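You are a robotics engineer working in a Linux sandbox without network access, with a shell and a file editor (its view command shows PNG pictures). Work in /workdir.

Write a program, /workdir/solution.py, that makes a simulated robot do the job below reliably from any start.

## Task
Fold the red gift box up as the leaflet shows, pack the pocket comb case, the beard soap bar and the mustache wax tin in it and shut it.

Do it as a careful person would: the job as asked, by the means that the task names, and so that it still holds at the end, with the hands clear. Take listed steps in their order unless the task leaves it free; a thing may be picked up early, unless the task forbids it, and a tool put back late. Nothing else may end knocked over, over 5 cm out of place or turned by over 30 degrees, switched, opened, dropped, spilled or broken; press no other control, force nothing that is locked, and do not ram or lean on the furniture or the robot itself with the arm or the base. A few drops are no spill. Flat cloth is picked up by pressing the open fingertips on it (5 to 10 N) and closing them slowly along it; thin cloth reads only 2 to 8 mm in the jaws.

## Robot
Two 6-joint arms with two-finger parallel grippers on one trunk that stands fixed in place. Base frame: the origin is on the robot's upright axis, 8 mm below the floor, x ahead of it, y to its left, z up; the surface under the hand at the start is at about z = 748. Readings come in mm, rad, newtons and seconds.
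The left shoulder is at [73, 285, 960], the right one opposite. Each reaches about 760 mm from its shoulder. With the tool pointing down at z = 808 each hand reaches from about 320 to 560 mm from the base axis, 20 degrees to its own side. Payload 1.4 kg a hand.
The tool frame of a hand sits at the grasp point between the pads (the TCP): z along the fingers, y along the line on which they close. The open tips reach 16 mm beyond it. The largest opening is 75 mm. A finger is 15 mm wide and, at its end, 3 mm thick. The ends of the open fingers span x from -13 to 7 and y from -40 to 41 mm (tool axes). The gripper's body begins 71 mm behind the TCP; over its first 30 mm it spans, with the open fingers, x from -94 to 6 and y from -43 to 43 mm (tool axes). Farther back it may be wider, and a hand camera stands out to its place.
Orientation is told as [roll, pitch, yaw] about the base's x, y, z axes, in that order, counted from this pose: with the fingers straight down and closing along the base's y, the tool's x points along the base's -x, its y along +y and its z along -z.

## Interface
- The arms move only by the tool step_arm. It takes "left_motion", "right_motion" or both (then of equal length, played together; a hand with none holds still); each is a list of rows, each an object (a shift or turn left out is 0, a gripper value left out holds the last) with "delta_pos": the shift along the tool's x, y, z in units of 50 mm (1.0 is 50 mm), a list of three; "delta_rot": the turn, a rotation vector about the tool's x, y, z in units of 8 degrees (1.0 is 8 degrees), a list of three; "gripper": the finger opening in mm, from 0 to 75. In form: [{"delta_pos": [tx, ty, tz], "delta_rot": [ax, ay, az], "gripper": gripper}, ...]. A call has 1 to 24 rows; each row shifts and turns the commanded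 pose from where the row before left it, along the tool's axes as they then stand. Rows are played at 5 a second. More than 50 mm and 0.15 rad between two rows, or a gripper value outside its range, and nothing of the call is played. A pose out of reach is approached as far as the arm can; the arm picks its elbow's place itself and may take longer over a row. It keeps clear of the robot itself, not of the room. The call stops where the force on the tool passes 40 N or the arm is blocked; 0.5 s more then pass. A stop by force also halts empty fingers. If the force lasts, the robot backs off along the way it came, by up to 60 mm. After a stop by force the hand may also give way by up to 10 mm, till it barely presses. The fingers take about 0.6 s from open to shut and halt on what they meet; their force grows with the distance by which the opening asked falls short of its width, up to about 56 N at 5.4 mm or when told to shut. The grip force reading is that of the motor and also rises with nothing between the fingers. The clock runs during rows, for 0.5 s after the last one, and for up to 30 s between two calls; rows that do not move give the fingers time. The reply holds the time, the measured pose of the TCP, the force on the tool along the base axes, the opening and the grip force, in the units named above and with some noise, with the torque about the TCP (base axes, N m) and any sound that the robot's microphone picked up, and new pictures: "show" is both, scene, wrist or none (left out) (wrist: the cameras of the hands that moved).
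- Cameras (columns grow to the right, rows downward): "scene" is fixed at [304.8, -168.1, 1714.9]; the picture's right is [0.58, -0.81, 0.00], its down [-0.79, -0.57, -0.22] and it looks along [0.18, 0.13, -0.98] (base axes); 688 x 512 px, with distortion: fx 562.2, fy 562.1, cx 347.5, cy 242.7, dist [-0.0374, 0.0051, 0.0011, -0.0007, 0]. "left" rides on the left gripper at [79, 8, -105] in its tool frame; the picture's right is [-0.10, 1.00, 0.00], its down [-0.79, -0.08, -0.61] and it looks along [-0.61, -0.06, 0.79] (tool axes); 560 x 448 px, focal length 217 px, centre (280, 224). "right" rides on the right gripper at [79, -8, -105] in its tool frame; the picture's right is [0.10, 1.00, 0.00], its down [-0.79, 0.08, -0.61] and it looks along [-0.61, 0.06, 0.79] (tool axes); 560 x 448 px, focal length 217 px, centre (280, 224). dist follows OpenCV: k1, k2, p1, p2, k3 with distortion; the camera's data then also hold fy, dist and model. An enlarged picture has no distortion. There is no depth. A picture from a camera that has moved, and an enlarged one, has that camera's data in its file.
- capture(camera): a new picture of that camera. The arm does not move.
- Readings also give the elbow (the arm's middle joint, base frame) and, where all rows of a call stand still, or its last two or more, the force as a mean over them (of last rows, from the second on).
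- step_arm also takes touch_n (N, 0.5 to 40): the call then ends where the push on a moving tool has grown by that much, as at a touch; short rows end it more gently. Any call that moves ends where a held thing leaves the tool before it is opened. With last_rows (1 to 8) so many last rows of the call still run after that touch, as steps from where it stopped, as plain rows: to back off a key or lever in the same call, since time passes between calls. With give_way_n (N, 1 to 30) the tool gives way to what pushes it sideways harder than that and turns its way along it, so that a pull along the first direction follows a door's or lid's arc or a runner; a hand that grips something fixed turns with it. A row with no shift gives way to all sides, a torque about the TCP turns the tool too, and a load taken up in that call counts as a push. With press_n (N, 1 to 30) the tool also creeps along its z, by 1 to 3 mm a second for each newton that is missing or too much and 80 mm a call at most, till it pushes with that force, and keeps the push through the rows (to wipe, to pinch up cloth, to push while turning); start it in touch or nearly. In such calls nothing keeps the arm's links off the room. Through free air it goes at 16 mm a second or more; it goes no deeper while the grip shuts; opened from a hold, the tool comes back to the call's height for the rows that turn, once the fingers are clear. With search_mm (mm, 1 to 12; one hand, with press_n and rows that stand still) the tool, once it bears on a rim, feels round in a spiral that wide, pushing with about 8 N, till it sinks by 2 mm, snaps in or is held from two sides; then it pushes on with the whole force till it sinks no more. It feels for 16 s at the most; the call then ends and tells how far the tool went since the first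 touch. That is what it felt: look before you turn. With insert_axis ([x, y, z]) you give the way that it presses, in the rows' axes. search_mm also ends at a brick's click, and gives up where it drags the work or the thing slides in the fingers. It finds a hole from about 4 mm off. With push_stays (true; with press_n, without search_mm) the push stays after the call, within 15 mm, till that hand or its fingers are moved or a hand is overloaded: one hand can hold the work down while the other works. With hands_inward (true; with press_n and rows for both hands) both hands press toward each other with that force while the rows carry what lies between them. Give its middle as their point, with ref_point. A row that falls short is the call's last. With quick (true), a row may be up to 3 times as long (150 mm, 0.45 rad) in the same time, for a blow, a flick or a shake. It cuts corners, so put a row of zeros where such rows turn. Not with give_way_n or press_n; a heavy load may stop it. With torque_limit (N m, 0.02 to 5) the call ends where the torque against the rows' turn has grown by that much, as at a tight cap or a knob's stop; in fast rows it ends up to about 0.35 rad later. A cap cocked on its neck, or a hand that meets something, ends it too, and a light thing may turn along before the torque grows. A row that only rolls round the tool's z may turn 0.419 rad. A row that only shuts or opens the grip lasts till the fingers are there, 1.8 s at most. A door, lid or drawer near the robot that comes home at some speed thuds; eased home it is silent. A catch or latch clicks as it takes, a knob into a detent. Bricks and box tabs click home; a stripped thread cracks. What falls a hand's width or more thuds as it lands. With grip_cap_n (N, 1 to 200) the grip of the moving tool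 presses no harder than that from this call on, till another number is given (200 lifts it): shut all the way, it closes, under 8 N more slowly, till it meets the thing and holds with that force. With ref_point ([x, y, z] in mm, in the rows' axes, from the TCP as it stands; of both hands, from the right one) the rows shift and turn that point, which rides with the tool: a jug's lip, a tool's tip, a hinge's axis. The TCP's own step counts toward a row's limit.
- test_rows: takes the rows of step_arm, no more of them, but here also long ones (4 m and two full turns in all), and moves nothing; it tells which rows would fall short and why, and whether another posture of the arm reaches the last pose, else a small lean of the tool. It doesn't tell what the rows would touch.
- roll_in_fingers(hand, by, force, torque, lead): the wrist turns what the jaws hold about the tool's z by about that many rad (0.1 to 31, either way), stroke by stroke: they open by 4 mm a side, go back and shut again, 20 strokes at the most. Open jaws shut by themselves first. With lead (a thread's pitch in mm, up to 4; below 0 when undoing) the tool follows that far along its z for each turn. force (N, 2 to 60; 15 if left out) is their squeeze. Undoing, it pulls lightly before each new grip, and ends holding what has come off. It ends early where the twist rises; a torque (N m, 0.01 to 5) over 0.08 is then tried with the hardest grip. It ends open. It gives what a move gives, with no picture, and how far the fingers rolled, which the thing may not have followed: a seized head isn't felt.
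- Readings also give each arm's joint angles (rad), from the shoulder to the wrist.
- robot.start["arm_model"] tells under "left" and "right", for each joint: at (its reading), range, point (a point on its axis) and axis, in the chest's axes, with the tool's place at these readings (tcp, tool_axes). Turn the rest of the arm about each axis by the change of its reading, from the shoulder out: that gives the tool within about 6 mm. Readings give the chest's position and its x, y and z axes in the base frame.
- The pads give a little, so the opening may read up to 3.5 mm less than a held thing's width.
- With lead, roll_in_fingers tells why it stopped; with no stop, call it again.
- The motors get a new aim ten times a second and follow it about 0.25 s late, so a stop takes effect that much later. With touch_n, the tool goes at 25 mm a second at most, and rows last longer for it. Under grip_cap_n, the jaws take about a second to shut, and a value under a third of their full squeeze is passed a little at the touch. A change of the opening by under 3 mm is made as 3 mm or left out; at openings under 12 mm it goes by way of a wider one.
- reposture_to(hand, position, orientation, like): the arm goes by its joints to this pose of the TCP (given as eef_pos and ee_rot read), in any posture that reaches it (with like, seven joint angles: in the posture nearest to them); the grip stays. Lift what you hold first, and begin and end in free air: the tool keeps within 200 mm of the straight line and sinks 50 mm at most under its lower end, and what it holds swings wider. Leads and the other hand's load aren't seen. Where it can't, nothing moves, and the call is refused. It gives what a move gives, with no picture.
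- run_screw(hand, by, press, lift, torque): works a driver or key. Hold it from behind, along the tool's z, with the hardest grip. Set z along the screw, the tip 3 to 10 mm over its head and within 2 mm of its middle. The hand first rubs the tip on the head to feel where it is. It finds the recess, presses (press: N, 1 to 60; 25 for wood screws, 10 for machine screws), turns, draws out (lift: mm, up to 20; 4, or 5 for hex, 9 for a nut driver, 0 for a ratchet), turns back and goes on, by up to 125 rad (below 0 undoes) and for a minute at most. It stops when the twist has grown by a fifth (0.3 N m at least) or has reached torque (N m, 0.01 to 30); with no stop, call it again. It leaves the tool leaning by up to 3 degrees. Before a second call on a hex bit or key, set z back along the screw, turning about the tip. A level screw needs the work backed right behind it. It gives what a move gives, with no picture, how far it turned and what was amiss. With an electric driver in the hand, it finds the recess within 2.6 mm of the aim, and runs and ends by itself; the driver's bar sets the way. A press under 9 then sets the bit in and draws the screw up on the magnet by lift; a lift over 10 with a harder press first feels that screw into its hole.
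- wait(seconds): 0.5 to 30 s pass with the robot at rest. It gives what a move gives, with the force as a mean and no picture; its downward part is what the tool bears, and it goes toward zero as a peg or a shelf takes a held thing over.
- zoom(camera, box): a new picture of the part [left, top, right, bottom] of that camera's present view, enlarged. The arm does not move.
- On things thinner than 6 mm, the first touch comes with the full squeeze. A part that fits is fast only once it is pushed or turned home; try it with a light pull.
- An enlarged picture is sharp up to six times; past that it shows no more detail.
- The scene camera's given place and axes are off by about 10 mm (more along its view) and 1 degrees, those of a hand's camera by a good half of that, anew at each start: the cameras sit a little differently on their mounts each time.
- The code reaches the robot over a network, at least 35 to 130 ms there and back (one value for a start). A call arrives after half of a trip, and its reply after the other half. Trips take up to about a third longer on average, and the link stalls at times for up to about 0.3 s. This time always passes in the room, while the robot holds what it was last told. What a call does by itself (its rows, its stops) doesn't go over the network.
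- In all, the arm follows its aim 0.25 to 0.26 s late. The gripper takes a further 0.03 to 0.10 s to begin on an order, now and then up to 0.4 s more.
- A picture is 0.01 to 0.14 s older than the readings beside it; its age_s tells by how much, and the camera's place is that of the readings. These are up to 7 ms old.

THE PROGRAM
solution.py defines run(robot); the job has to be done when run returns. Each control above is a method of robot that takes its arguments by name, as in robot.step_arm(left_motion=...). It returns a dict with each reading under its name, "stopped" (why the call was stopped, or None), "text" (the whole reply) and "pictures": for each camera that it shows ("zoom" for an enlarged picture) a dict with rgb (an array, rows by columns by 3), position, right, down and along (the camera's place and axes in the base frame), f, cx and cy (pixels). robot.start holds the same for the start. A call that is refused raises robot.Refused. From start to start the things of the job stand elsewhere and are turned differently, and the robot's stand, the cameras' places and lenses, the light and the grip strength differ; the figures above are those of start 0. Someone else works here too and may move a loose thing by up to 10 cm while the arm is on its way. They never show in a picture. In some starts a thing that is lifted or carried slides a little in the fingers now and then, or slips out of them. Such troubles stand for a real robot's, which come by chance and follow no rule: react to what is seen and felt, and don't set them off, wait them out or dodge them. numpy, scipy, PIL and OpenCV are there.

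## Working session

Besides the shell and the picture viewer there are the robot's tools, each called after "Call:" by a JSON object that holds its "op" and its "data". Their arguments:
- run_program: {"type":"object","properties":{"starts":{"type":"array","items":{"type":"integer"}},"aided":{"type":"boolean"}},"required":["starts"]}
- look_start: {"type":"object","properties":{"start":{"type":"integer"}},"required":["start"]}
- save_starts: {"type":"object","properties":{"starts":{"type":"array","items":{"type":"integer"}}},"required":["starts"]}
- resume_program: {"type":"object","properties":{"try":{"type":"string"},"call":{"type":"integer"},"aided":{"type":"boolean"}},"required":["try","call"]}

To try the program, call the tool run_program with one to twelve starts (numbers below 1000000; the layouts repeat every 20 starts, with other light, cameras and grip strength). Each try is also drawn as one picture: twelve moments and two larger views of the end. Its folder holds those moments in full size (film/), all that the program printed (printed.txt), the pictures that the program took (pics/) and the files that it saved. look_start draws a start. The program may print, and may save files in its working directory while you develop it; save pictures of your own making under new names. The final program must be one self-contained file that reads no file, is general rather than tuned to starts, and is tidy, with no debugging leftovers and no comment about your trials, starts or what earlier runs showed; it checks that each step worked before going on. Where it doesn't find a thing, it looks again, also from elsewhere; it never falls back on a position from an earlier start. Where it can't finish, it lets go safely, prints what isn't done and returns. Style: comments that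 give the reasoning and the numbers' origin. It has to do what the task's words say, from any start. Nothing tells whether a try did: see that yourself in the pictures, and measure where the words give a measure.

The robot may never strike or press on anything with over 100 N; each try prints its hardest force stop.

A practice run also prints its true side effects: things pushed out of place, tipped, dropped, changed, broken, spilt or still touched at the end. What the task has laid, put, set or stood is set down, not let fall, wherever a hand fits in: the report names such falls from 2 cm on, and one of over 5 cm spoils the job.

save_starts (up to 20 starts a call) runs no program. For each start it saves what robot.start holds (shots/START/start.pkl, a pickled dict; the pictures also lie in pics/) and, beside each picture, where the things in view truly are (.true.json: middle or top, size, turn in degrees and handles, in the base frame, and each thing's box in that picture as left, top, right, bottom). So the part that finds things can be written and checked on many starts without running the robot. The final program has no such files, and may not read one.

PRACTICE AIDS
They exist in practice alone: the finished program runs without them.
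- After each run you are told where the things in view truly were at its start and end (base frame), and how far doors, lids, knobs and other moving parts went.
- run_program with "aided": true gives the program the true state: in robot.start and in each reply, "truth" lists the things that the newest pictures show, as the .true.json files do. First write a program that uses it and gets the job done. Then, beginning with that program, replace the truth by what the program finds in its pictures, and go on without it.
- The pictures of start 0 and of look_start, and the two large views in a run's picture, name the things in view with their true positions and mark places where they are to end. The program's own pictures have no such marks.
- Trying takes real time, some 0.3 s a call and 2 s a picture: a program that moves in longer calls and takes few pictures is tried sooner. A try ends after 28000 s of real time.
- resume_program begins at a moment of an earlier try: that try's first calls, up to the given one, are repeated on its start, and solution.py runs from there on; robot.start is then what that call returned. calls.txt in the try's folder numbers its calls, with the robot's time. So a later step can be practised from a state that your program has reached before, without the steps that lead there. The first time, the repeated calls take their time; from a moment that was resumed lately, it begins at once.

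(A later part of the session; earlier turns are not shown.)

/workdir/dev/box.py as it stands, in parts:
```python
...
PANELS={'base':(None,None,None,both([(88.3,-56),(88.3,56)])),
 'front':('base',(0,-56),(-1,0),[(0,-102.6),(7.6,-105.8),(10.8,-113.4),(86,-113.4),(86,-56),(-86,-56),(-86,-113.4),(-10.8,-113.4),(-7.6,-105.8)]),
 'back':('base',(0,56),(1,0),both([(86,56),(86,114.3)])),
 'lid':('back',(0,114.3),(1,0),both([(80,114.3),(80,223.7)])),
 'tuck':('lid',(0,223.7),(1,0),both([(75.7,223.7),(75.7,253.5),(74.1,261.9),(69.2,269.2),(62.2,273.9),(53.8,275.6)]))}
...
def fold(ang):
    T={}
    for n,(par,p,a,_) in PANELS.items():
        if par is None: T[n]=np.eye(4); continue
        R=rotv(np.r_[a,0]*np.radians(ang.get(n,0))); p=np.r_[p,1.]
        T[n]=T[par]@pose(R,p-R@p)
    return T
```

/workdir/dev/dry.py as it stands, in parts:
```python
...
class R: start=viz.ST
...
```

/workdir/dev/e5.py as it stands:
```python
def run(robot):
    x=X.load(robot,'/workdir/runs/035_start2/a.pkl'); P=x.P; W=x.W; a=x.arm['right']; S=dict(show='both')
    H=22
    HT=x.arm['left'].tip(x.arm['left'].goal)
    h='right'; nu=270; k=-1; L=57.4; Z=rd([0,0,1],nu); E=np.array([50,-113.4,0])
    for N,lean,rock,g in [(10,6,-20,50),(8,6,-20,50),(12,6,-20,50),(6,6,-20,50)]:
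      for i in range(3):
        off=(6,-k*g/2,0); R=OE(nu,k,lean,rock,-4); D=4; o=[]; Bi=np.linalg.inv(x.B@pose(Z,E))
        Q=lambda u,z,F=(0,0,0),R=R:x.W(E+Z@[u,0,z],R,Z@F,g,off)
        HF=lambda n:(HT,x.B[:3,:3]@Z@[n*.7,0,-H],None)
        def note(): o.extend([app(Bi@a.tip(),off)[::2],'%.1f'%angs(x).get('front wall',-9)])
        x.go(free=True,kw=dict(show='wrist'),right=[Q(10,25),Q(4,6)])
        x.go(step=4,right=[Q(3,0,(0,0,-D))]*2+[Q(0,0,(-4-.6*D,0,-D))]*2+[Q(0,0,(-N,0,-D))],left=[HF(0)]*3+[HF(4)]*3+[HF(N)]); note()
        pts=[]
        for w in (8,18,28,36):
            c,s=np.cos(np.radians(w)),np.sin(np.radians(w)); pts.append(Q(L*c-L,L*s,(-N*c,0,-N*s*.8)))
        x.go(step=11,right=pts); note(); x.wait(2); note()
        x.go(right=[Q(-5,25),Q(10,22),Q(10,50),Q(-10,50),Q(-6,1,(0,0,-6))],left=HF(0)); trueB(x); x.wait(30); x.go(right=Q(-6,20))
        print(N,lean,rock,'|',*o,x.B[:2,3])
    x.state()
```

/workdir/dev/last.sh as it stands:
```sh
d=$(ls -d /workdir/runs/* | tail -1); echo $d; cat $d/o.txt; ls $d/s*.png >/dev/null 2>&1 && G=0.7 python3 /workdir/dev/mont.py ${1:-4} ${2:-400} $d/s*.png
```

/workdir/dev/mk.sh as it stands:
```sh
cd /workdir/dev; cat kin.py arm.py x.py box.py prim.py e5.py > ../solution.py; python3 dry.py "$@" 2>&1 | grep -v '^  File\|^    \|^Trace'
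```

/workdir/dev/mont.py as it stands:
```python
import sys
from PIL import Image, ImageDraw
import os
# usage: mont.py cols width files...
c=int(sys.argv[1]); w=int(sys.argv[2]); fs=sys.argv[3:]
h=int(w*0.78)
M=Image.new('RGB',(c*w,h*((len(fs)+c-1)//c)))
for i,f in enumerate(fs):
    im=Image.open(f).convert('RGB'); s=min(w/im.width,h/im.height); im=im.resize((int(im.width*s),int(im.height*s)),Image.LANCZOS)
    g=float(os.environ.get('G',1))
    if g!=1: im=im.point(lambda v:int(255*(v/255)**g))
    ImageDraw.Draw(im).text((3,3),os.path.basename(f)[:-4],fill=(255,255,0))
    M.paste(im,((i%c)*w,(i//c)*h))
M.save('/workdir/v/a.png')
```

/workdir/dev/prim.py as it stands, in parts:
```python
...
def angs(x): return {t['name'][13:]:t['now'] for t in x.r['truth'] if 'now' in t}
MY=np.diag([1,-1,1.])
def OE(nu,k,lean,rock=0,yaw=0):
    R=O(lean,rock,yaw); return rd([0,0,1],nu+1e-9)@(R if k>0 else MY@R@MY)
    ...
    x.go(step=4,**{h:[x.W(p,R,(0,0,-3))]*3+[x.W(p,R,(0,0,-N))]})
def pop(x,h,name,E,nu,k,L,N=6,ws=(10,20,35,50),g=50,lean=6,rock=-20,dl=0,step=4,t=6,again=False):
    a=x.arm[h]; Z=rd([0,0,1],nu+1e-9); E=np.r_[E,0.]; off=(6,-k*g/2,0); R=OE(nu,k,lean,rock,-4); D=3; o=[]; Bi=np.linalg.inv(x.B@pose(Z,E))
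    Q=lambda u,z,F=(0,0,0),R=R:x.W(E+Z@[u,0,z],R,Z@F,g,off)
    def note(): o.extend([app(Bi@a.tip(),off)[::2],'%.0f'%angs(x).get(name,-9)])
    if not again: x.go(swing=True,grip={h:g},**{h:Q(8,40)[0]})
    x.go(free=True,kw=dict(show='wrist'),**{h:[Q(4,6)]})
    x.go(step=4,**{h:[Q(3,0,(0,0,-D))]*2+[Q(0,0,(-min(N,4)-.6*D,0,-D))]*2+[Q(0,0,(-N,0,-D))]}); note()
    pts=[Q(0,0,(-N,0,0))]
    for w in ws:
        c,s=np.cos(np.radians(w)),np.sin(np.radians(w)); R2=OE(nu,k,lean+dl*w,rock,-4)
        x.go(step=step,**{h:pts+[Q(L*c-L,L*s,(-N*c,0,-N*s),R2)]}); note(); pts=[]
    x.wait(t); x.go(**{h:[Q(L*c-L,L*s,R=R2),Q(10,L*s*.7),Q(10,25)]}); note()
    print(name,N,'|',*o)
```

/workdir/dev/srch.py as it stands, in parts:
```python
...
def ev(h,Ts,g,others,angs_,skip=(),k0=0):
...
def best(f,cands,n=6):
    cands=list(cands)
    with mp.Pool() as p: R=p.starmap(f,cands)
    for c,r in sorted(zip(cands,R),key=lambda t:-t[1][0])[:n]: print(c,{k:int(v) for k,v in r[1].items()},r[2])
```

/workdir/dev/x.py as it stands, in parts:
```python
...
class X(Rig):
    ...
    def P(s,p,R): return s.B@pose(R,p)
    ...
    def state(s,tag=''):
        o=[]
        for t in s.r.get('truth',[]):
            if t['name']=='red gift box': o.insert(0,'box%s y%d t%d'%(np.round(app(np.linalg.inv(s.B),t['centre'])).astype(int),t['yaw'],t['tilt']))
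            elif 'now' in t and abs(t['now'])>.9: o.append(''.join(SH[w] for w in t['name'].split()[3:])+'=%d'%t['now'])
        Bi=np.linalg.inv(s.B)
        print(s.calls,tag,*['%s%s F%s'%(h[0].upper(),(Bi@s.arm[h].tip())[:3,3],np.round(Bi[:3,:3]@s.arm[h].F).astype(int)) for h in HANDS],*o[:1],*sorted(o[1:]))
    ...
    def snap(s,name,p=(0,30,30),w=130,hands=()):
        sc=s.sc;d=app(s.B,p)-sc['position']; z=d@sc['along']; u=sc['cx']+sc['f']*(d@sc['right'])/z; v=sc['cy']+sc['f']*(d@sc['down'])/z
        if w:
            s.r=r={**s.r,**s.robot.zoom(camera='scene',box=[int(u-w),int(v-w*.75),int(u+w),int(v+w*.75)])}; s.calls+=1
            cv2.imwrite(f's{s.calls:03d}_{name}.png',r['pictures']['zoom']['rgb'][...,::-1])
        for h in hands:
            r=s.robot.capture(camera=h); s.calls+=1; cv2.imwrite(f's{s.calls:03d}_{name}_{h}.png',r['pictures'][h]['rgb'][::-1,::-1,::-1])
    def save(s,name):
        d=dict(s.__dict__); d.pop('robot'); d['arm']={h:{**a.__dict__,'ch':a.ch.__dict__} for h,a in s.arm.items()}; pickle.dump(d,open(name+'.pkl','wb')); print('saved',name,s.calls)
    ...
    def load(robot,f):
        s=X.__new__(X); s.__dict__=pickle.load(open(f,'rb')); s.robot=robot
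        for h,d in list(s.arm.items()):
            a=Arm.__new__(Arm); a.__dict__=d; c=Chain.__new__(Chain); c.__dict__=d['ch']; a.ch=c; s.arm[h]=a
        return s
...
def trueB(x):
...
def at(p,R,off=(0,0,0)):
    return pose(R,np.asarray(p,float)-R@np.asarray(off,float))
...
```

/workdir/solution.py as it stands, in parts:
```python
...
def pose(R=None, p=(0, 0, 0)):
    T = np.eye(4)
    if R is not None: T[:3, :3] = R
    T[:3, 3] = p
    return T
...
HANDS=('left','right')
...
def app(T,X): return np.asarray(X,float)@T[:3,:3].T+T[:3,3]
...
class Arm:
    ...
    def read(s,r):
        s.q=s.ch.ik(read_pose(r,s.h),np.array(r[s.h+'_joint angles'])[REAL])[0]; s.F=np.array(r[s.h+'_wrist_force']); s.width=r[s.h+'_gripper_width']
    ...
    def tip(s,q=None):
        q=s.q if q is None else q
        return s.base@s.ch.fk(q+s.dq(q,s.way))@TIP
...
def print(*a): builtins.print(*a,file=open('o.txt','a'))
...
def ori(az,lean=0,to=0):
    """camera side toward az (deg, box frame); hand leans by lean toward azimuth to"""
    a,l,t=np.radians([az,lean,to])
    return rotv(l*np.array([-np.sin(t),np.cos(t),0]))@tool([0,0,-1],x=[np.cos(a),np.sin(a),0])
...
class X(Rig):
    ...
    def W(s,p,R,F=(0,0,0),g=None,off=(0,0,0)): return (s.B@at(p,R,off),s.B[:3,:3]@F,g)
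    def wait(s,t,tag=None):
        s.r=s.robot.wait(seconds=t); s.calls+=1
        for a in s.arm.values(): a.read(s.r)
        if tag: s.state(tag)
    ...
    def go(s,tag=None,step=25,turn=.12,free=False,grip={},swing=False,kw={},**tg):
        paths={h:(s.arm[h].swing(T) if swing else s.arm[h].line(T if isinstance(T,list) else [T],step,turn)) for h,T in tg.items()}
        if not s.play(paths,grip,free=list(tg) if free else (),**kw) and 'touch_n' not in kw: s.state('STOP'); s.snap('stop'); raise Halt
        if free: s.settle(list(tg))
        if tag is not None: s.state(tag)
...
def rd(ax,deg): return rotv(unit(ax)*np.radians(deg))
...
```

Call:
{"op": "resume_program", "data": {"try": "runs/035_start2", "call": 125, "aided": true}}

```text
start 2: the program crashed; ended at 236 s after 17 calls; force stops 1, the hardest at 40 N; side effects: gift box is still touched; gift box front is still touched; picture: runs/036_start2/film.png
truly, at the start (base frame, mm): red gift box middle [294.0, -11.0, 740.0], turned -96.0 degrees; pocket comb case middle [451.0, -274.0, 747.0], turned 103.0 degrees; red gift box inside top [298.0, -12.0, 741.0], turned -96.0 degrees; beard soap bar middle [376.0, -442.0, 749.0], turned -41.0 degrees; mustache wax tin middle [416.0, 338.0, 748.0], turned 178.0 degrees; red gift box front wall middle [210.0, -2.0, 740.0], turned to 0.0 degrees (shut 90.0, open 0.0); red gift box left outer wall middle [306.0, 106.0, 740.0], turned to -0.0 degrees (shut 90.0, open 0.0); red gift box left front ear middle [223.0, 107.0, 740.0], turned to -0.0 degrees (shut 90.0, open 0.0); red gift box left wall top middle [310.0, 137.0, 740.0], turned to 0.0 degrees (shut 90.0, open 0.0); red gift box right wall top middle [279.0, -159.0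, 740.0], turned to 0.0 degrees (shut 90.0, open 0.0); red gift box right inner wall middle [276.0, -190.0, 740.0], turned to 0.0 degrees (shut 90.0, open 0.0); red gift box back wall middle [379.0, -20.0, 740.0], turned to -0.0 degrees (shut 90.0, open 0.0); red gift box right outer wall middle [282.0, -128.0, 740.0], turned to -0.0 degrees (shut 90.0, open 0.0); red gift box left back ear middle [389.0, 90.0, 740.0], turned to 0.0 degrees (shut 90.0, open 0.0); red gift box left inner wall middle [313.0, 167.0, 740.0], turned to 0.0 degrees (shut 90.0, open 0.0); red gift box right back ear middle [366.0, -130.0, 740.0], turned to 0.0 degrees (shut 90.0, open 0.0)
truly, at the end (base frame, mm): red gift box middle [387.0, -2.0, 740.0], turned -90.0 degrees; pocket comb case middle [451.0, -274.0, 747.0], turned 103.0 degrees; red gift box inside top [391.0, -2.0, 741.0], turned -90.0 degrees; beard soap bar middle [376.0, -442.0, 749.0], turned -41.0 degrees; red gift box right front ear middle [304.0, -113.0, 744.0], turned to -0.0 degrees (shut 90.0, open 0.0); red gift box front wall middle [302.0, -2.0, 744.0], turned to 6.6 degrees (shut 90.0, open 0.0); red gift box back wall middle [468.0, -2.0, 754.0], turned to 28.9 degrees (shut 90.0, open 0.0); red gift box left outer wall middle [386.0, 116.0, 740.0], turned to 0.0 degrees (shut 90.0, open 0.0); red gift box left back ear middle [466.0, 109.0, 754.0], turned to 0.0 degrees (shut 90.0, open 0.0); red gift box left wall top middle [386.0, 147.0, 740.0], turned to -0.0 degrees (shut 90.0, open 0.0); red gift box right outer wall middle [387.0, -119.0, 740.0], turned to 0.0 degrees (shut 90.0, open 0.0); red gift box left front ear middle [303.0, 108.0, 744.0], turned to 1.0 degrees (shut 90.0, open 0.0);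 red gift box right wall top middle [387.0, -151.0, 740.0], turned to -0.0 degrees (shut 90.0, open 0.0); red gift box left inner wall middle [386.0, 178.0, 740.0], turned to 0.0 degrees (shut 90.0, open 0.0); red gift box lid middle [542.0, -1.0, 795.0], turned to -0.6 degrees (shut 90.0, open 0.0); red gift box left lid wing middle [543.0, 100.0, 795.0], turned to 0.1 degrees (shut 90.0, open 0.0)
truly, parts that move: red gift box front wall turns from 90 (shut) to 0 (open) degrees: 0 at the start, 0 to 35.9 on the way, 6.6 at the end; red gift box left outer wall turns from 90 (shut) to 0 (open) degrees: -0 at the start, -0 to 0.1 on the way, 0 at the end; red gift box left front ear turns from 90 (shut) to 0 (open) degrees: -0 at the start, -0 to 1.1 on the way, 1 at the end; red gift box left wall top turns from 90 (shut) to 0 (open) degrees: 0 at the start, 0 to 0 on the way, -0 at the end; red gift box right wall top turns from 90 (shut) to 0 (open) degrees: 0 at the start, 0 to 0 on the way, -0 at the end; red gift box right inner wall turns from 90 (shut) to 0 (open) degrees: 0 at the start, 0 to 0 on the way, 0 at the end; red gift box back wall turns from 90 (shut) to 0 (open) degrees: -0 at the start, -0 to 29.1 on the way, 28.9 at the end; red gift box right outer wall turns from 90 (shut) to 0 (open) degrees: -0 at the start, -0 to -0 on the way, 0 at the end
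Traceback (most recent call last):
  File "solution.py", line 295, in run
    x.go(right=[Q(-5,25),Q(10,22),Q(10,50),Q(-10,50),Q(-6,1,(0,0,-6))],left=HF(0)); trueB(x); x.wait(30); x.go(right=Q(-6,20))
    ~~~~^^^^^^^^^^^^^^^^^^^^^^^^^^^^^^^^^^^^^^^^^^^^^^^^^^^^^^^^^^^^^^^^^^^^^^^^^^
  File "solution.py", line 180, in go
    if not s.play(paths,grip,free=list(tg) if free else (),**kw) and 'touch_n' not in kw: s.state('STOP'); s.snap('stop'); raise Halt
                                                                                                                           ^^^^^^^^^^
<run_path>.Halt
```

```bash
sh /workdir/dev/last.sh 3 380
```

```text
/workdir/runs/036_start2
10 6 -20 | [-5.1  1.1] 0.9 [-11.2  26.8] 26.3 [-11.2  26.7] 26.3 [385.9  -1.8]
  !! 141 ['stopped in row 10 (right hand): the force on the tool passed its limit at 40 N (the readings are from after the stop); the commanded pose is now the measured one']
141 STOP L[-29.9  21.6   7.1] F[0 1 0] R[ 52.9 -91.7   4.9] F[ 0 -1  2] box[0 1 1] y-90 t0 Lfe=1 bw=28 fw=6
```

```bash
cd /workdir/dev; sed -i 's/Q(-10,50),Q(-6,1,(0,0,-6))\],left=HF(0))/Q(-6,50),Q(-6,20)],left=HF(0)); x.go(step=4,right=[Q(-6,2),Q(-6,1,(0,0,-5))])/' e5.py; sh mk.sh | grep 'rror\|Unre' | sort | uniq | head
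```

```text
(no output)
```

Call:
{"op": "resume_program", "data": {"try": "runs/035_start2", "call": 125, "aided": true}}

```text
start 2: the program crashed; ended at 509 s after 86 calls; force stops 1, the hardest at 40 N; side effects: gift box is still touched; picture: runs/037_start2/film.png
truly, at the start (base frame, mm): red gift box middle [294.0, -11.0, 740.0], turned -96.0 degrees; pocket comb case middle [451.0, -274.0, 747.0], turned 103.0 degrees; red gift box inside top [298.0, -12.0, 741.0], turned -96.0 degrees; beard soap bar middle [376.0, -442.0, 749.0], turned -41.0 degrees; mustache wax tin middle [416.0, 338.0, 748.0], turned 178.0 degrees; red gift box front wall middle [210.0, -2.0, 740.0], turned to 0.0 degrees (shut 90.0, open 0.0); red gift box left outer wall middle [306.0, 106.0, 740.0], turned to -0.0 degrees (shut 90.0, open 0.0); red gift box left front ear middle [223.0, 107.0, 740.0], turned to -0.0 degrees (shut 90.0, open 0.0); red gift box left wall top middle [310.0, 137.0, 740.0], turned to 0.0 degrees (shut 90.0, open 0.0); red gift box right wall top middle [279.0, -159.0, 740.0], turned to 0.0 degrees (shut 90.0, open 0.0); red gift box right inner wall middle [276.0, -190.0, 740.0], turned to 0.0 degrees (shut 90.0, open 0.0); red gift box back wall middle [379.0, -20.0, 740.0], turned to -0.0 degrees (shut 90.0, open 0.0); red gift box right outer wall middle [282.0, -128.0, 740.0], turned to -0.0 degrees (shut 90.0, open 0.0); red gift box left back ear middle [389.0, 90.0, 740.0], turned to 0.0 degrees (shut 90.0, open 0.0); red gift box left inner wall middle [313.0, 167.0, 740.0], turned to 0.0 degrees (shut 90.0, open 0.0); red gift box right back ear middle [366.0, -130.0, 740.0], turned to 0.0 degrees (shut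 90.0, open 0.0)
truly, at the end (base frame, mm): red gift box middle [389.0, -3.0, 740.0], turned -89.0 degrees; pocket comb case middle [451.0, -274.0, 747.0], turned 103.0 degrees; red gift box inside top [393.0, -3.0, 741.0], turned -89.0 degrees; beard soap bar middle [376.0, -442.0, 749.0], turned -41.0 degrees; red gift box front wall middle [305.0, -4.0, 744.0], turned to 6.4 degrees (shut 90.0, open 0.0); red gift box right front ear middle [308.0, -115.0, 743.0], turned to 0.0 degrees (shut 90.0, open 0.0); red gift box back wall middle [471.0, -1.0, 754.0], turned to 28.8 degrees (shut 90.0, open 0.0); red gift box left outer wall middle [387.0, 115.0, 740.0], turned to 0.0 degrees (shut 90.0, open 0.0); red gift box left back ear middle [467.0, 109.0, 754.0], turned to 0.0 degrees (shut 90.0, open 0.0); red gift box left wall top middle [387.0, 146.0, 740.0], turned to -0.0 degrees (shut 90.0, open 0.0); red gift box right outer wall middle [391.0, -120.0, 740.0], turned to 0.0 degrees (shut 90.0, open 0.0); red gift box left front ear middle [304.0, 107.0, 744.0], turned to 0.9 degrees (shut 90.0, open 0.0); red gift box right wall top middle [392.0, -151.0, 740.0], turned to -0.0 degrees (shut 90.0, open 0.0); red gift box left inner wall middle [386.0, 177.0, 740.0], turned to 0.0 degrees (shut 90.0, open 0.0); red gift box lid middle [544.0, 0.0, 794.0], turned to -0.6 degrees (shut 90.0, open 0.0); red gift box left lid wing middle [544.0, 102.0, 795.0], turned to 0.1 degrees (shut 90.0, open 0.0)
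truly, parts that move: red gift box front wall turns from 90 (shut) to 0 (open) degrees: 0 at the start, 0 to 37.3 on the way, 6.4 at the end; red gift box left outer wall turns from 90 (shut) to 0 (open) degrees: -0 at the start, -0 to 0.1 on the way, 0 at the end; red gift box left front ear turns from 90 (shut) to 0 (open) degrees: -0 at the start, -0 to 1.1 on the way, 0.9 at the end; red gift box left wall top turns from 90 (shut) to 0 (open) degrees: 0 at the start, 0 to 0 on the way, -0 at the end; red gift box right wall top turns from 90 (shut) to 0 (open) degrees: 0 at the start, 0 to 0 on the way, -0 at the end; red gift box right inner wall turns from 90 (shut) to 0 (open) degrees: 0 at the start, 0 to 0 on the way, 0 at the end; red gift box back wall turns from 90 (shut) to 0 (open) degrees: -0 at the start, -0 to 29.1 on the way, 28.8 at the end; red gift box right outer wall turns from 90 (shut) to 0 (open) degrees: -0 at the start, -0 to -0 on the way, 0 at the end
Traceback (most recent call last):
  File "solution.py", line 290, in run
    x.go(step=4,right=[Q(3,0,(0,0,-D))]*2+[Q(0,0,(-4-.6*D,0,-D))]*2+[Q(0,0,(-N,0,-D))],left=[HF(0)]*3+[HF(4)]*3+[HF(N)]); note()
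    ~~~~^^^^^^^^^^^^^^^^^^^^^^^^^^^^^^^^^^^^^^^^^^^^^^^^^^^^^^^^^^^^^^^^^^^^^^^^^^^^^^^^^^^^^^^^^^^^^^^^^^^^^^^^^^^^^^^^
  File "solution.py", line 180, in go
    if not s.play(paths,grip,free=list(tg) if free else (),**kw) and 'touch_n' not in kw: s.state('STOP'); s.snap('stop'); raise Halt
                                                                                                                           ^^^^^^^^^^
<run_path>.Halt
```

```bash
sh /workdir/dev/last.sh 3 380
```

```text
/workdir/runs/037_start2
10 6 -20 | [-5.   1.2] 1.0 [-12.1  27.7] 27.6 [-12.1  27.7] 27.6 [386.1  -1.6]
10 6 -20 | [-6.1  1.2] 5.1 [-12.4  25.8] 30.9 [-13.3  27.1] 32.4 [386.7  -1.4]
10 6 -20 | [-6.   1.1] 5.5 [-13.4  27.4] 32.9 [-13.8  27.8] 33.5 [386.9  -1.6]
8 6 -20 | [-1.7  0.9] 6.1 [-13.2  27.7] 34.2 [-13.3  28. ] 34.5 [386.9  -1.6]
8 6 -20 | [-0.7  0.6] 6.1 [-14.   29.2] 35.5 [-14.4  29.6] 36.2 [386.9  -1.6]
8 6 -20 | [-4.8  1.2] 5.9 [-14.5  30.3] 37.1 [-14.6  30.5] 37.3 [386.9  -1.6]
12 6 -20 | [-7.3  1.4] 6.3 [-15.8  29.3] 36.3 [-15.9  29.2] 36.4 [387.9  -1.8]
  !! 210 ['stopped in row 9 (left hand): the force on the tool passed its limit at 40 N (the readings are from after the stop); the commanded pose is now the measured one']
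210 STOP L[-30.5  21.    6. ] F[0 1 2] R[ 47.4 -87.8   6.2] F[-2 -1  1] box[1 1 1] y-89 t0 bw=28 fw=6
```

```bash
cd /workdir/dev
python3 - <<'EOF'
s=open('prim.py').read()
s=s[:s.index('def pop(')]+'''def pop(x,h,name,E,nu,k,L,N=6,ws=(8,18,28,38),g=50,lean=6,rock=-20,step=11,t=6,again=False):
    a=x.arm[h]; Z=rd([0,0,1],nu+1e-9); E=np.r_[E,0.]; off=(6*-np.sign(rock),-k*g/2,0); R=OE(nu,k,lean,rock,4*np.sign(rock)); D=4; o=[]; Bi=np.linalg.inv(x.B@pose(Z,E))
    h2=HANDS[h=='left']; b=x.arm[h2]; HT=b.tip(b.goal); F0=b.force.copy(); HF=lambda n:(HT,F0+x.B[:3,:3]@Z@[n*.7,0,0],None)
    Q=lambda u,z,F=(0,0,0),R=R:x.W(E+Z@[u,0,z],R,Z@F,g,off)
    def note(): o.extend([app(Bi@a.tip(),off)[::2],'%.0f'%angs(x).get(name,-9)])
    if not again: x.go(swing=True,grip={h:g},**{h:Q(8,40)[0]})
    x.go(free=True,kw=dict(show='wrist'),**{h:[Q(4,6)]})
    x.go(step=4,**{h:[Q(3,0,(0,0,-D))]*2+[Q(0,0,(-min(N,4)-.6*D,0,-D))]*2+[Q(0,0,(-N,0,-D))],h2:[HF(0)]*3+[HF(4)]*3+[HF(N)]}); note()
    pts=[]
    for w in ws:
        c,s=np.cos(np.radians(w)),np.sin(np.radians(w)); pts.append(Q(L*c-L,L*s,(-N*c,0,-N*s*.8)))
    x.go(step=step,**{h:pts}); note()
    x.wait(t); x.go(**{h:[Q(L*c-L,L*s*.8),Q(10,L*s*.7),Q(10,25)],h2:HF(0)}); note()
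    print(name,N,'|',*o)
'''
open('prim.py','w').write(s)
s=open('../runs/034_start2/solution.py').read(); s=s[s.index('def run('):]
s=s.replace("032_start2/d.pkl","035_start2/a.pkl").replace("50]),-5)","50]),np.interp(t,[50,100],[-20,-5]))").replace("[58,78,75,55,50]","[58,72,70,55,50]").replace("128*","120*")
i=s.index("    x.go(right=A(28,180))"); j=s.index("    pop(")
s=s[:i]+"    x.arm['left'].force*=.8\n"+s[j:]
s=s.replace("N=8,ws=(10,20,40)","N=10").replace("N=5,ws=(20,40,55)","N=6,ws=(15,30,45,60)")
open('e5.py','w').write(s)
EOF
sh mk.sh | grep 'WARN\|rror\|Unre' | sort | uniq | head
```

```text
   WARN rows 4 joint (44, 'r3') gap (13.1, 7, 6) body 68 low 21
   WARN rows 6 joint (43, 'r3') gap (10.8, 7, 6) body 51 low 21
   WARN rows 8 joint (44, 'r3') gap (13.3, 7, 6) body 64 low 21
```

Call:
{"op": "resume_program", "data": {"try": "runs/035_start2", "call": 125, "aided": true}}

```text
start 2: the program ran to its end; ended at 282 s after 48 calls; force stops 0; side effects: gift box left inner is still touched; picture: runs/038_start2/film.png
truly, at the start (base frame, mm): red gift box middle [294.0, -11.0, 740.0], turned -96.0 degrees; pocket comb case middle [451.0, -274.0, 747.0], turned 103.0 degrees; red gift box inside top [298.0, -12.0, 741.0], turned -96.0 degrees; beard soap bar middle [376.0, -442.0, 749.0], turned -41.0 degrees; mustache wax tin middle [416.0, 338.0, 748.0], turned 178.0 degrees; red gift box front wall middle [210.0, -2.0, 740.0], turned to 0.0 degrees (shut 90.0, open 0.0); red gift box left outer wall middle [306.0, 106.0, 740.0], turned to -0.0 degrees (shut 90.0, open 0.0); red gift box left front ear middle [223.0, 107.0, 740.0], turned to -0.0 degrees (shut 90.0, open 0.0); red gift box left wall top middle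 [310.0, 137.0, 740.0], turned to 0.0 degrees (shut 90.0, open 0.0); red gift box right wall top middle [279.0, -159.0, 740.0], turned to 0.0 degrees (shut 90.0, open 0.0); red gift box right inner wall middle [276.0, -190.0, 740.0], turned to 0.0 degrees (shut 90.0, open 0.0); red gift box back wall middle [379.0, -20.0, 740.0], turned to -0.0 degrees (shut 90.0, open 0.0); red gift box right outer wall middle [282.0, -128.0, 740.0], turned to -0.0 degrees (shut 90.0, open 0.0); red gift box left back ear middle [389.0, 90.0, 740.0], turned to 0.0 degrees (shut 90.0, open 0.0); red gift box left inner wall middle [313.0, 167.0, 740.0], turned to 0.0 degrees (shut 90.0, open 0.0); red gift box right back ear middle [366.0, -130.0, 740.0], turned to 0.0 degrees (shut 90.0, open 0.0)
truly, at the end (base frame, mm): red gift box middle [392.0, -3.0, 740.0], turned -88.0 degrees; pocket comb case middle [451.0, -274.0, 747.0], turned 103.0 degrees; red gift box inside top [396.0, -3.0, 741.0], turned -88.0 degrees; beard soap bar middle [376.0, -442.0, 749.0], turned -41.0 degrees; mustache wax tin middle [416.0, 338.0, 748.0], turned 178.0 degrees; red gift box left inner wall middle [386.0, 176.0, 740.0], turned to 0.2 degrees (shut 90.0, open 0.0); red gift box left wall top middle [387.0, 146.0, 740.0], turned to -0.2 degrees (shut 90.0, open 0.0); red gift box left outer wall middle [388.0, 114.0, 740.0], turned to -0.0 degrees (shut 90.0, open 0.0); red gift box right front ear middle [337.0, -116.0, 768.0], turned to -1.1 degrees (shut 90.0, open 0.0); red gift box left back ear middle [447.0, 109.0, 768.0], turned to -1.2 degrees (shut 90.0, open 0.0); red gift box left front ear middle [330.0, 105.0, 768.0], turned to -1.1 degrees (shut 90.0, open 0.0); red gift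 box front wall middle [334.0, -5.0, 769.0], turned to 85.7 degrees (shut 90.0, open 0.0); red gift box right lid wing middle [445.0, -100.0, 855.0], turned to 28.9 degrees (shut 90.0, open 0.0); red gift box left lid wing middle [449.0, 101.0, 855.0], turned to 0.1 degrees (shut 90.0, open 0.0); red gift box right outer wall middle [396.0, -121.0, 740.0], turned to -0.0 degrees (shut 90.0, open 0.0); red gift box right wall top middle [397.0, -152.0, 740.0], turned to 0.5 degrees (shut 90.0, open 0.0)
truly, parts that move: red gift box front wall turns from 90 (shut) to 0 (open) degrees: 0 at the start, 0 to 144.2 on the way, 85.7 at the end; red gift box left outer wall turns from 90 (shut) to 0 (open) degrees: -0 at the start, -0 to 1.2 on the way, -0 at the end; red gift box left front ear turns from 90 (shut) to 0 (open) degrees: -0 at the start, -7 to 1.1 on the way, -1.1 at the end; red gift box left wall top turns from 90 (shut) to 0 (open) degrees: 0 at the start, -0.2 to 0 on the way, -0.2 at the end; red gift box right wall top turns from 90 (shut) to 0 (open) degrees: 0 at the start, 0 to 0.5 on the way, 0.5 at the end; red gift box right inner wall turns from 90 (shut) to 0 (open) degrees: 0 at the start, 0 to 0.5 on the way, 0.5 at the end; red gift box back wall turns from 90 (shut) to 0 (open) degrees: -0 at the start, -0 to 84.8 on the way, 84.8 at the end; red gift box right outer wall turns from 90 (shut) to 0 (open) degrees: -0 at the start, -0.1 to -0 on the way, -0 at the end
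```

```bash
sh /workdir/dev/last.sh 3 380
```

```text
/workdir/runs/038_start2
front wall 10 | [-4.6  1.1] 1 [-12.8  27.3] 27 [ 9.1 25.4] 11
131 p1 L[-34.   19.    2.9] F[-3  0 22] R[ 44.6 -98.2  29.8] F[-1  1  0] box[1 2 1] y-89 t0 Lfe=1 bw=28 fw=11
front wall 6 | [-7.8  0.8] 9 [-28.7  42. ] 55 [ 6.8 26.3] 30
140 p2 L[-33.6  19.    3. ] F[-2  0 22] R[ 42.  -96.   31.1] F[1 1 1] box[1 3 1] y-89 t0 Lfe=1 bw=28 fw=29
saved a 149
153 t L[-187.1   -1.3    4.2] F[-1 -1 20] R[ 71.  -46.8  62.2] F[0 2 1] box[0 0 1] y-89 t0 Lbe=-3 Rbe=-3 Rlg=28 fw=29 l=18
156 held L[-187.1   -1.3    4.2] F[-1  0 21] R[ 71.2 -47.2  61.8] F[0 0 2] box[0 0 1] y-89 t0 Lbe=-6 Rbe=-6 Rlg=28 fw=29 l=16
157 rel L[-187.    -1.3    4.2] F[-3 -1 20] R[177.5  85.  116.4] F[-1 -2  0] box[0 0 1] y-89 t0 Lbe=-1 Lfe=1 Rbe=-1 Rlg=28
saved b 159
164 near L[-187.    -1.2    4.2] F[-1 -1 21] R[  41.  -115.    20.9] F[-1  0 -1] box[0 0 1] y-89 t0 Lbe=-1 Lfe=1 fw=29
165 f60 L[-186.9   -0.6    4.2] F[-1  0 19] R[ 43.8 -89.5  41.4] F[ 1 -4  0] box[0 3 1] y-88 t0 Lbe=-1 Lfe=1 bw=84 fw=50
166 f90 L[-187.    -0.3    4.1] F[-2 -2 20] R[ 42.7 -57.8  50. ] F[ 0 -3  1] box[0 4 1] y-88 t0 Lbe=-1 Lfe=1 Rlg=28 bw=84 fw=84
167 f120 L[-187.    -0.2    4.1] F[-1 -2 21] R[ 42.6 -33.6  44.7] F[ 0 -4  2] box[0 4 1] y-88 t0 Lbe=-1 Lfe=1 Rbe=-1 Rlg=28 bw=84 fw=115
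168 f150 L[-187.    -0.2    4.1] F[-2 -1 20] R[ 42.5 -17.2  30.5] F[ 1 -6  5] box[0 4 1] y-88 t0 Lbe=-1 Lfe=-3 Rbe=-1 Rfe=-3 Rlg=28 bw=84 fw=143
171 held L[-187.    -0.2    4.1] F[-1 -2 20] R[ 42.5 -16.8  30.2] F[ 2 -3  4] box[0 4 1] y-88 t0 Lbe=-1 Lfe=-7 Rbe=-1 Rfe=-7 Rlg=28 bw=84 fw=144
172 rel L[-187.    -0.3    4.1] F[-2 -1 22] R[ 80.4 -88.  100.6] F[-2  1 -1] box[0 4 1] y-88 t0 Lbe=-1 Lfe=-1 Rfe=-1 Rlg=28 fw=85
saved c 173
```

View /workdir/v/a.png

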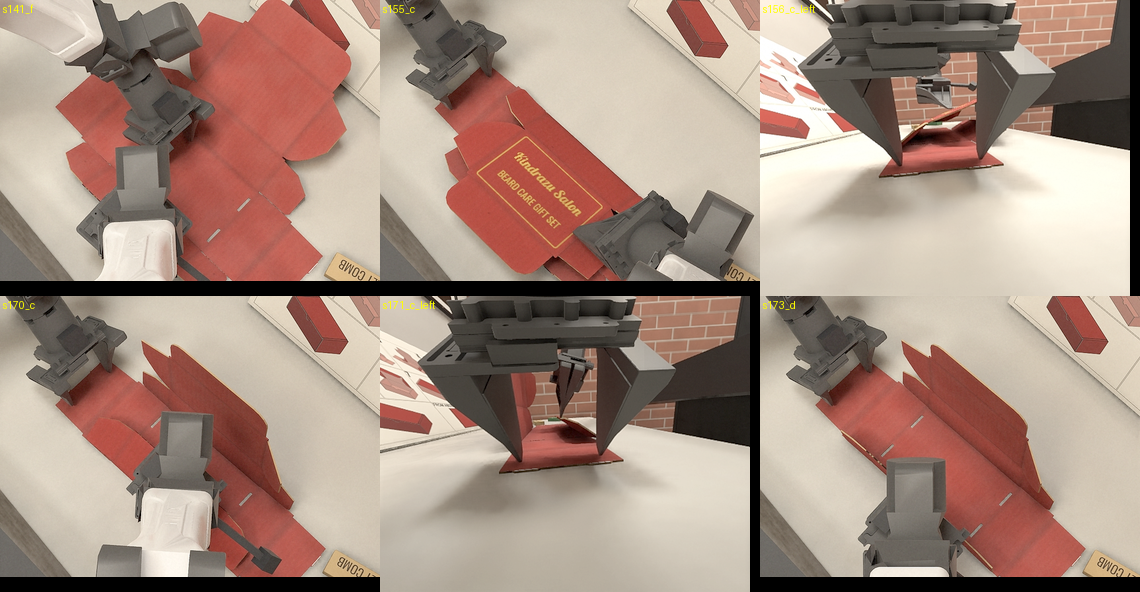

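```bash
cd /workdir/dev
cat >> prim.py <<'EOF'
_d=np.arange(0,74,3.); _S=np.array([(0,-6,6,0,3),(30,-33,7,1.2,10),(57,-57,7,2.5,21),(73,-90,7,3,29)])
FING=np.array([[np.interp(d,_S[:,0],_S[:,1])*(1-t)+7*t,np.interp(d,_S[:,0],_S[:,j]),-d] for d in _d for j in (3,4) for t in np.linspace(0,1,12)])
def hull(g=0,which=(1,-1)): return np.vstack([(FING+[0,g/2,0])*[1,s,1] for s in which])
def touch(x,name,p,R,gap=0,g=0,which=(1,-1),off=(0,0,0),side=-1):
    """tip pose (box frame) at blank point p of a panel, backed off along its normal till the fingers just touch its outer (side=-1) face"""
    T=fold(x.ang)[name]; Rp=T[:3,:3].T@R; H=(hull(g,which)-off)@Rp.T+np.r_[p,1.]; poly=np.array(PANELS[name][3],'f')
    ins=np.array([cv2.pointPolygonTest(poly,(float(a),float(b)),False)>=0 for a,b in H[:,:2]])
    d=(side*(H[ins,2]-1)).min()
    return at(app(T,np.r_[p,1+side*(1+gap-d)]),R,off)
EOF
cat > e5.py <<'EOF'
def run(robot):
    x=X.load(robot,'/workdir/runs/038_start2/c.pkl'); P=x.P; W=x.W; a=x.arm['right']; S=dict(show='both'); trueB(x)
    x.ang={'back':85,'front':86,'right wing':28}
    def ear(n,t,gap=0,f=1):
        s=1 if n=='back' else -1; name=f'right {n} ear'; x.ang[name]=t
        az=np.interp(t,[0,60,140],[5,0,-35] if s>0 else [-20,-12,-5])
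        T=touch(x,name,(86+43,s*(56+14)),ori(az,46,az),gap)
        return (x.B@T,x.B[:3,:3]@fold(x.ang)[name][:3,2]*f*(gap==0),0)
    for n in ('back','front'):
        T=ear(n,0,8)[0]
        x.go(right=[P([200,-20 if n=='back' else -90,60],ori(0,40,0))]+([T@pose(None,T[:3,:3].T@x.B[:3,:3]@[30,0,0])] if n=='back' else []))
        x.go('at',right=T,free=True)
        for t in (45,90,120,150):
            x.go(n+'%d'%t,step=10,right=[ear(n,u) for u in np.arange(max(0,t-(45 if t<100 else 30))+15,t+1,15)],kw=S)
        x.wait(10); x.snap(n,(86,0,30),80,hands=['right']); x.state('held')
        x.go('rel',step=10,right=[ear(n,u,f=0) for u in (135,120,105,90)]+[ear(n,80,10),ear(n,80,50)],kw=S); x.ang[f'right {n} ear']=90
    x.snap('d',(86,0,30),80,hands=['right']); x.save('a')
EOF
sh mk.sh
```

```text
at rows 2 joint (30, 'r6') gap (282.0, 2, 6) body 150 low 20 l0:left inner=1 r2:right wing=2
back45 rows 7 joint (34, 'r6') gap (275.8, 2, 6) body 150 low 21 l0:left inner=1 r0:right back ear=2 r7:right wing=0
back90 rows 6 joint (43, 'r5') gap (241.9, 6, 8) body 150 low 25 l0:left inner=1 r0:right back ear=1 r8:right wing=0
back120 rows 4 joint (41, 'r3') gap (211.1, 6, 8) body 150 low 25 l0:left inner=1 r0:right back ear=1 r8:right wing=4
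back150 rows 4 joint (41, 'r3') gap (188.4, 8, 8) body 150 low 24 l0:left inner=1 r8:lid=2 r4:right back ear=2
held rows 4 joint (41, 'r3') gap (188.4, 8, 8) body 150 low 24 l0:left inner=1 r8:lid=2 r4:right back ear=2
rel rows 14 joint (41, 'r3') gap (204.4, 8, 8) body 150 low 24 l0:left inner=1
at rows 4 joint (18, 'r3') gap (278.5, 6, 2) body 84 low 20 l0:left inner=1
front45 rows 6 joint (21, 'r3') gap (271.5, 6, 2) body 113 low 22 l0:left inner=1 r4:right front ear=2
front90 rows 6 joint (34, 'r3') gap (243.0, 6, 2) body 148 low 24 l0:left inner=1 r0:right front ear=2
front120 rows 4 joint (42, 'r3') gap (222.7, 6, 2) body 150 low 24 l0:left inner=1 r0:right front ear=2
front150 rows 4 joint (42, 'r3') gap (206.1, 6, 2) body 145 low 23 l0:left inner=1 r2:front=6 r0:right front ear=2
held rows 4 joint (42, 'r3') gap (206.1, 6, 2) body 145 low 23 l0:left inner=1 r2:front=6 r0:right front ear=2
rel rows 14 joint (37, 'r3') gap (218.3, 6, 2) body 147 low 24 l0:left inner=1
```

```bash
cd /workdir/dev; cat > r1.py <<'EOF'
from srch import *
class x: pass
def f(n,t,az,lean,to):
    s=1 if n=='back' else -1; name=f'right {n} ear'
    x.ang={'back':90,'front':88,'lid':3,'right wing':15,name:t}
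    if n=='front': x.ang['right back ear']=90
    try: T=touch(x,name,(86+43,s*(56+14)),ori(az,lean,to))
    except ValueError: return -99,{},''
    sc,o,w=ev('right',[T],0,[],[x.ang],skip=[name])
    Hh=app(np.linalg.inv(fold(x.ang)[name])@T,hull()); m=(Hh[:,0]<137)&(np.abs(Hh[:,1])<108); c=Hh[m][Hh[m][:,2].argmax()]
    o['h']=abs(c[1])-56; o['r']=c[0]-86; return min(sc,24)-o['h']*.2,o,w
for n in ('back','front'):
  for t in (0,50,100,150):
    best(f,[(n,t,az,lean,to) for az in (270,300,330,360) for lean in (35,46,56) for to in (320,340,360,380) if not(lean==56 and abs(az-to)<60)],2)
EOF
time python3 r1.py
```

```text
('back', 0, 330, 46, 380) {'jm': 27, 'body': 244, 'low': 36, 'gap': 999, 'card': 33, 'h': 12, 'r': 46} 8:right wing
('back', 0, 330, 35, 380) {'jm': 33, 'body': 241, 'low': 49, 'gap': 999, 'card': 18, 'h': 12, 'r': 47} 8:right wing
('back', 50, 270, 46, 340) {'jm': 48, 'body': 107, 'low': 38, 'gap': 999, 'card': 18, 'h': 14, 'r': 46} 8:right wing
('back', 50, 270, 56, 340) {'jm': 39, 'body': 103, 'low': 24, 'gap': 999, 'card': 34, 'h': 14, 'r': 46} 8:right wing
('back', 100, 360, 46, 340) {'jm': 39, 'body': 142, 'low': 25, 'gap': 999, 'card': 10, 'h': 18, 'r': 41} 8:right wing
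('back', 100, 360, 35, 320) {'jm': 40, 'body': 131, 'low': 59, 'gap': 999, 'card': 12, 'h': 48, 'r': 48} 8:right front ear
('back', 150, 360, 35, 320) {'jm': 49, 'body': 147, 'low': 59, 'gap': 999, 'card': 8, 'h': 17, 'r': 46} 12:tuck
('back', 150, 360, 46, 320) {'jm': 39, 'body': 110, 'low': 37, 'gap': 999, 'card': 6, 'h': 18, 'r': 46} 8:right front ear
('front', 0, 360, 35, 320) {'jm': 20, 'body': 70, 'low': 59, 'gap': 999, 'card': 27, 'h': 11, 'r': 49} 5:front
('front', 0, 360, 46, 340) {'jm': 19, 'body': 83, 'low': 25, 'gap': 999, 'card': 38, 'h': 12, 'r': 50} 0:front
('front', 50, 270, 46, 340) {'jm': 37, 'body': 51, 'low': 39, 'gap': 999, 'card': 22, 'h': 17, 'r': 46} 8:right wing
('front', 50, 270, 56, 340) {'jm': 34, 'body': 48, 'low': 25, 'gap': 999, 'card': 36, 'h': 17, 'r': 46} 0:front
('front', 100, 360, 46, 360) {'jm': 45, 'body': 156, 'low': 23, 'gap': 999, 'card': 10, 'h': 18, 'r': 40} 4:right back ear
('front', 100, 360, 46, 340) {'jm': 33, 'body': 124, 'low': 26, 'gap': 999, 'card': 14, 'h': 51, 'r': 26} 4:right back ear
('front', 150, 270, 56, 340) {'jm': 35, 'body': 47, 'low': 25, 'gap': 999, 'card': 4, 'h': 14, 'r': 41} 1:front
('front', 150, 360, 46, 360) {'jm': 47, 'body': 141, 'low': 22, 'gap': 999, 'card': 8, 'h': 50, 'r': 40} 2:front
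real	0m3.955s
user	0m6.874s
sys	0m0.215s
```

```bash
cd /workdir/dev; cat >> prim.py <<'EOF'
MX=np.diag([-1,1,1.])
def mir(k,R): return R if k>0 else MX@R@MY
def ears(x,h,top=150):
    k=1 if h=='right' else -1; P=x.P; S=dict(show='both')
    def ear(n,t,gap=0,f=1):
        s=1 if n=='back' else -1; name=f'{h} {n} ear'; x.ang[name]=t
        o=[np.interp(t,[0,50,100,150],c) for c in zip((325,46,378),(335,46,355),(355,46,338),(360,40,320))] if s>0 else (272,55,347)
        T=touch(x,name,(k*(86+42),s*(56+15)),mir(k,ori(*o)),gap)
        return (x.B@T,x.B[:3,:3]@fold(x.ang)[name][:3,2]*f*(gap==0),0)
    for n in ('back','front'):
        T=ear(n,0,9)[0]; sh=lambda T,d:pose(None,x.B[:3,:3]@d)@T
        x.go(swing=True,grip={h:0},**{h:sh(T,[45*k,0,15])})
        x.go('at',free=True,**{h:T})
        x.go(n+'90',step=10,kw=S,**{h:[ear(n,u) for u in np.arange(15,91,15)]})
        x.go(n+'top',step=10,kw=S,**{h:[ear(n,u) for u in np.linspace(105,top,4)]})
        x.wait(10); x.snap(n,(86*k,0,30),80); x.state('held')
        x.go('rel',step=10,kw=S,**{h:[ear(n,u,f=0) for u in (135,120,105,90)]+[ear(n,85,10),ear(n,85,85)]}); x.ang[f'{h} {n} ear']=90
    x.snap('d',(86*k,0,30),80,hands=[h])
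EOF
cat > e5.py <<'EOF'
def run(robot):
    x=X.load(robot,'/workdir/runs/038_start2/c.pkl'); P=x.P; W=x.W; a=x.arm['right']; S=dict(show='both'); trueB(x)
    x.ang={'back':85,'front':86,'right wing':28}
    x.go(right=P([190,-90,80],ori(340,40,0)))
    ears(x,'right'); x.save('a')
EOF
sh mk.sh
```

```text
at rows 2 joint (27, 'r4') gap (276.6, 2, 8) body 150 low 27 l0:left inner=1
back90 rows 13 joint (37, 'r4') gap (238.4, 6, 8) body 150 low 24 l0:left inner=1 r0:right back ear=2 r8:right wing=3
backtop rows 8 joint (38, 'r3') gap (172.4, 6, 8) body 142 low 27 l0:left inner=1 r4:right back ear=1
held rows 8 joint (38, 'r3') gap (172.4, 6, 8) body 142 low 27 l0:left inner=1 r4:right back ear=1
rel rows 18 joint (38, 'r3') gap (195.8, 6, 8) body 143 low 26 l0:left inner=1
at rows 2 joint (28, 'r3') gap (310.0, 6, 0) body 20 low 25 l0:left inner=1 r0:right front ear=5
front90 rows 13 joint (30, 'r3') gap (270.0, 4, 0) body 45 low 26 l0:left inner=1 r0:right front ear=2
fronttop rows 6 joint (40, 'r3') gap (234.3, 4, 0) body 70 low 27 l0:left inner=1 r0:right front ear=2 r5:right back ear=5 r3:right wing=1
held rows 6 joint (40, 'r3') gap (234.3, 4, 0) body 70 low 27 l0:left inner=1 r0:right front ear=2 r5:right back ear=5 r3:right wing=1
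rel rows 16 joint (34, 'r5') gap (246.8, 4, 0) body 80 low 27 l0:left inner=1
```

Call:
{"op": "resume_program", "data": {"try": "runs/038_start2", "call": 173, "aided": true}}

```text
start 2: the program ran to its end; ended at 335 s after 21 calls; force stops 0; side effects: gift box left inner is still touched; picture: runs/039_start2/film.png
truly, at the start (base frame, mm): red gift box middle [294.0, -11.0, 740.0], turned -96.0 degrees; pocket comb case middle [451.0, -274.0, 747.0], turned 103.0 degrees; red gift box inside top [298.0, -12.0, 741.0], turned -96.0 degrees; beard soap bar middle [376.0, -442.0, 749.0], turned -41.0 degrees; mustache wax tin middle [416.0, 338.0, 748.0], turned 178.0 degrees; red gift box front wall middle [210.0, -2.0, 740.0], turned to 0.0 degrees (shut 90.0, open 0.0); red gift box left outer wall middle [306.0, 106.0, 740.0], turned to -0.0 degrees (shut 90.0, open 0.0); red gift box left front ear middle [223.0, 107.0, 740.0], turned to -0.0 degrees (shut 90.0, open 0.0); red gift box left wall top middle [310.0, 137.0, 740.0], turned to 0.0 degrees (shut 90.0, open 0.0); red gift box right wall top middle [279.0, -159.0, 740.0], turned to 0.0 degrees (shut 90.0, open 0.0); red gift box right inner wall middle [276.0, -190.0, 740.0], turned to 0.0 degrees (shut 90.0, open 0.0); red gift box back wall middle [379.0, -20.0, 740.0], turned to -0.0 degrees (shut 90.0, open 0.0); red gift box right outer wall middle [282.0, -128.0, 740.0], turned to -0.0 degrees (shut 90.0, open 0.0); red gift box left back ear middle [389.0, 90.0, 740.0], turned to 0.0 degrees (shut 90.0, open 0.0); red gift box left inner wall middle [313.0, 167.0, 740.0], turned to 0.0 degrees (shut 90.0, open 0.0); red gift box right back ear middle [366.0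, -130.0, 740.0], turned to 0.0 degrees (shut 90.0, open 0.0)
truly, at the end (base frame, mm): red gift box middle [395.0, 0.0, 740.0], turned -87.0 degrees; pocket comb case middle [451.0, -274.0, 747.0], turned 103.0 degrees; red gift box inside top [399.0, 0.0, 741.0], turned -87.0 degrees; beard soap bar middle [376.0, -442.0, 749.0], turned -41.0 degrees; red gift box left inner wall middle [387.0, 179.0, 740.0], turned to 0.3 degrees (shut 90.0, open 0.0); red gift box right inner wall middle [403.0, -180.0, 742.0], turned to 1.3 degrees (shut 90.0, open 0.0); red gift box left wall top middle [388.0, 148.0, 740.0], turned to -0.3 degrees (shut 90.0, open 0.0); red gift box right wall top middle [402.0, -149.0, 740.0], turned to 1.2 degrees (shut 90.0, open 0.0); red gift box left outer wall middle [389.0, 117.0, 740.0], turned to 0.0 degrees (shut 90.0, open 0.0); red gift box right outer wall middle [400.0, -118.0, 740.0], turned to -0.0 degrees (shut 90.0, open 0.0); red gift box right front ear middle [362.0, -86.0, 772.0], turned to 94.6 degrees (shut 90.0, open 0.0); red gift box left back ear middle [453.0, 113.0, 767.0], turned to -0.5 degrees (shut 90.0, open 0.0); red gift box left front ear middle [328.0, 107.0, 767.0], turned to -1.0 degrees (shut 90.0, open 0.0); red gift box right back ear middle [438.0, -86.0, 773.0], turned to 87.2 degrees (shut 90.0, open 0.0); red gift box left lid wing middle [471.0, 105.0, 852.0], turned to 0.1 degrees (shut 90.0, open 0.0); red gift box right lid wing middle [461.0, -88.0, 856.0], turned to 62.1 degrees (shut 90.0, open 0.0)
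truly, parts that move: red gift box front wall turns from 90 (shut) to 0 (open) degrees: 0 at the start, 0 to 144.2 on the way, 79.2 at the end; red gift box left outer wall turns from 90 (shut) to 0 (open) degrees: -0 at the start, -0 to 1.9 on the way, 0 at the end; red gift box left front ear turns from 90 (shut) to 0 (open) degrees: -0 at the start, -7 to 1.1 on the way, -1 at the end; red gift box left wall top turns from 90 (shut) to 0 (open) degrees: 0 at the start, -0.3 to 1.4 on the way, -0.3 at the end; red gift box right wall top turns from 90 (shut) to 0 (open) degrees: 0 at the start, 0 to 4.8 on the way, 1.2 at the end; red gift box right inner wall turns from 90 (shut) to 0 (open) degrees: 0 at the start, 0 to 4.3 on the way, 1.3 at the end; red gift box back wall turns from 90 (shut) to 0 (open) degrees: -0 at the start, -0 to 84.9 on the way, 75.1 at the end; red gift box right outer wall turns from 90 (shut) to 0 (open) degrees: -0 at the start, -14.1 to -0 on the way, -0 at the end
```

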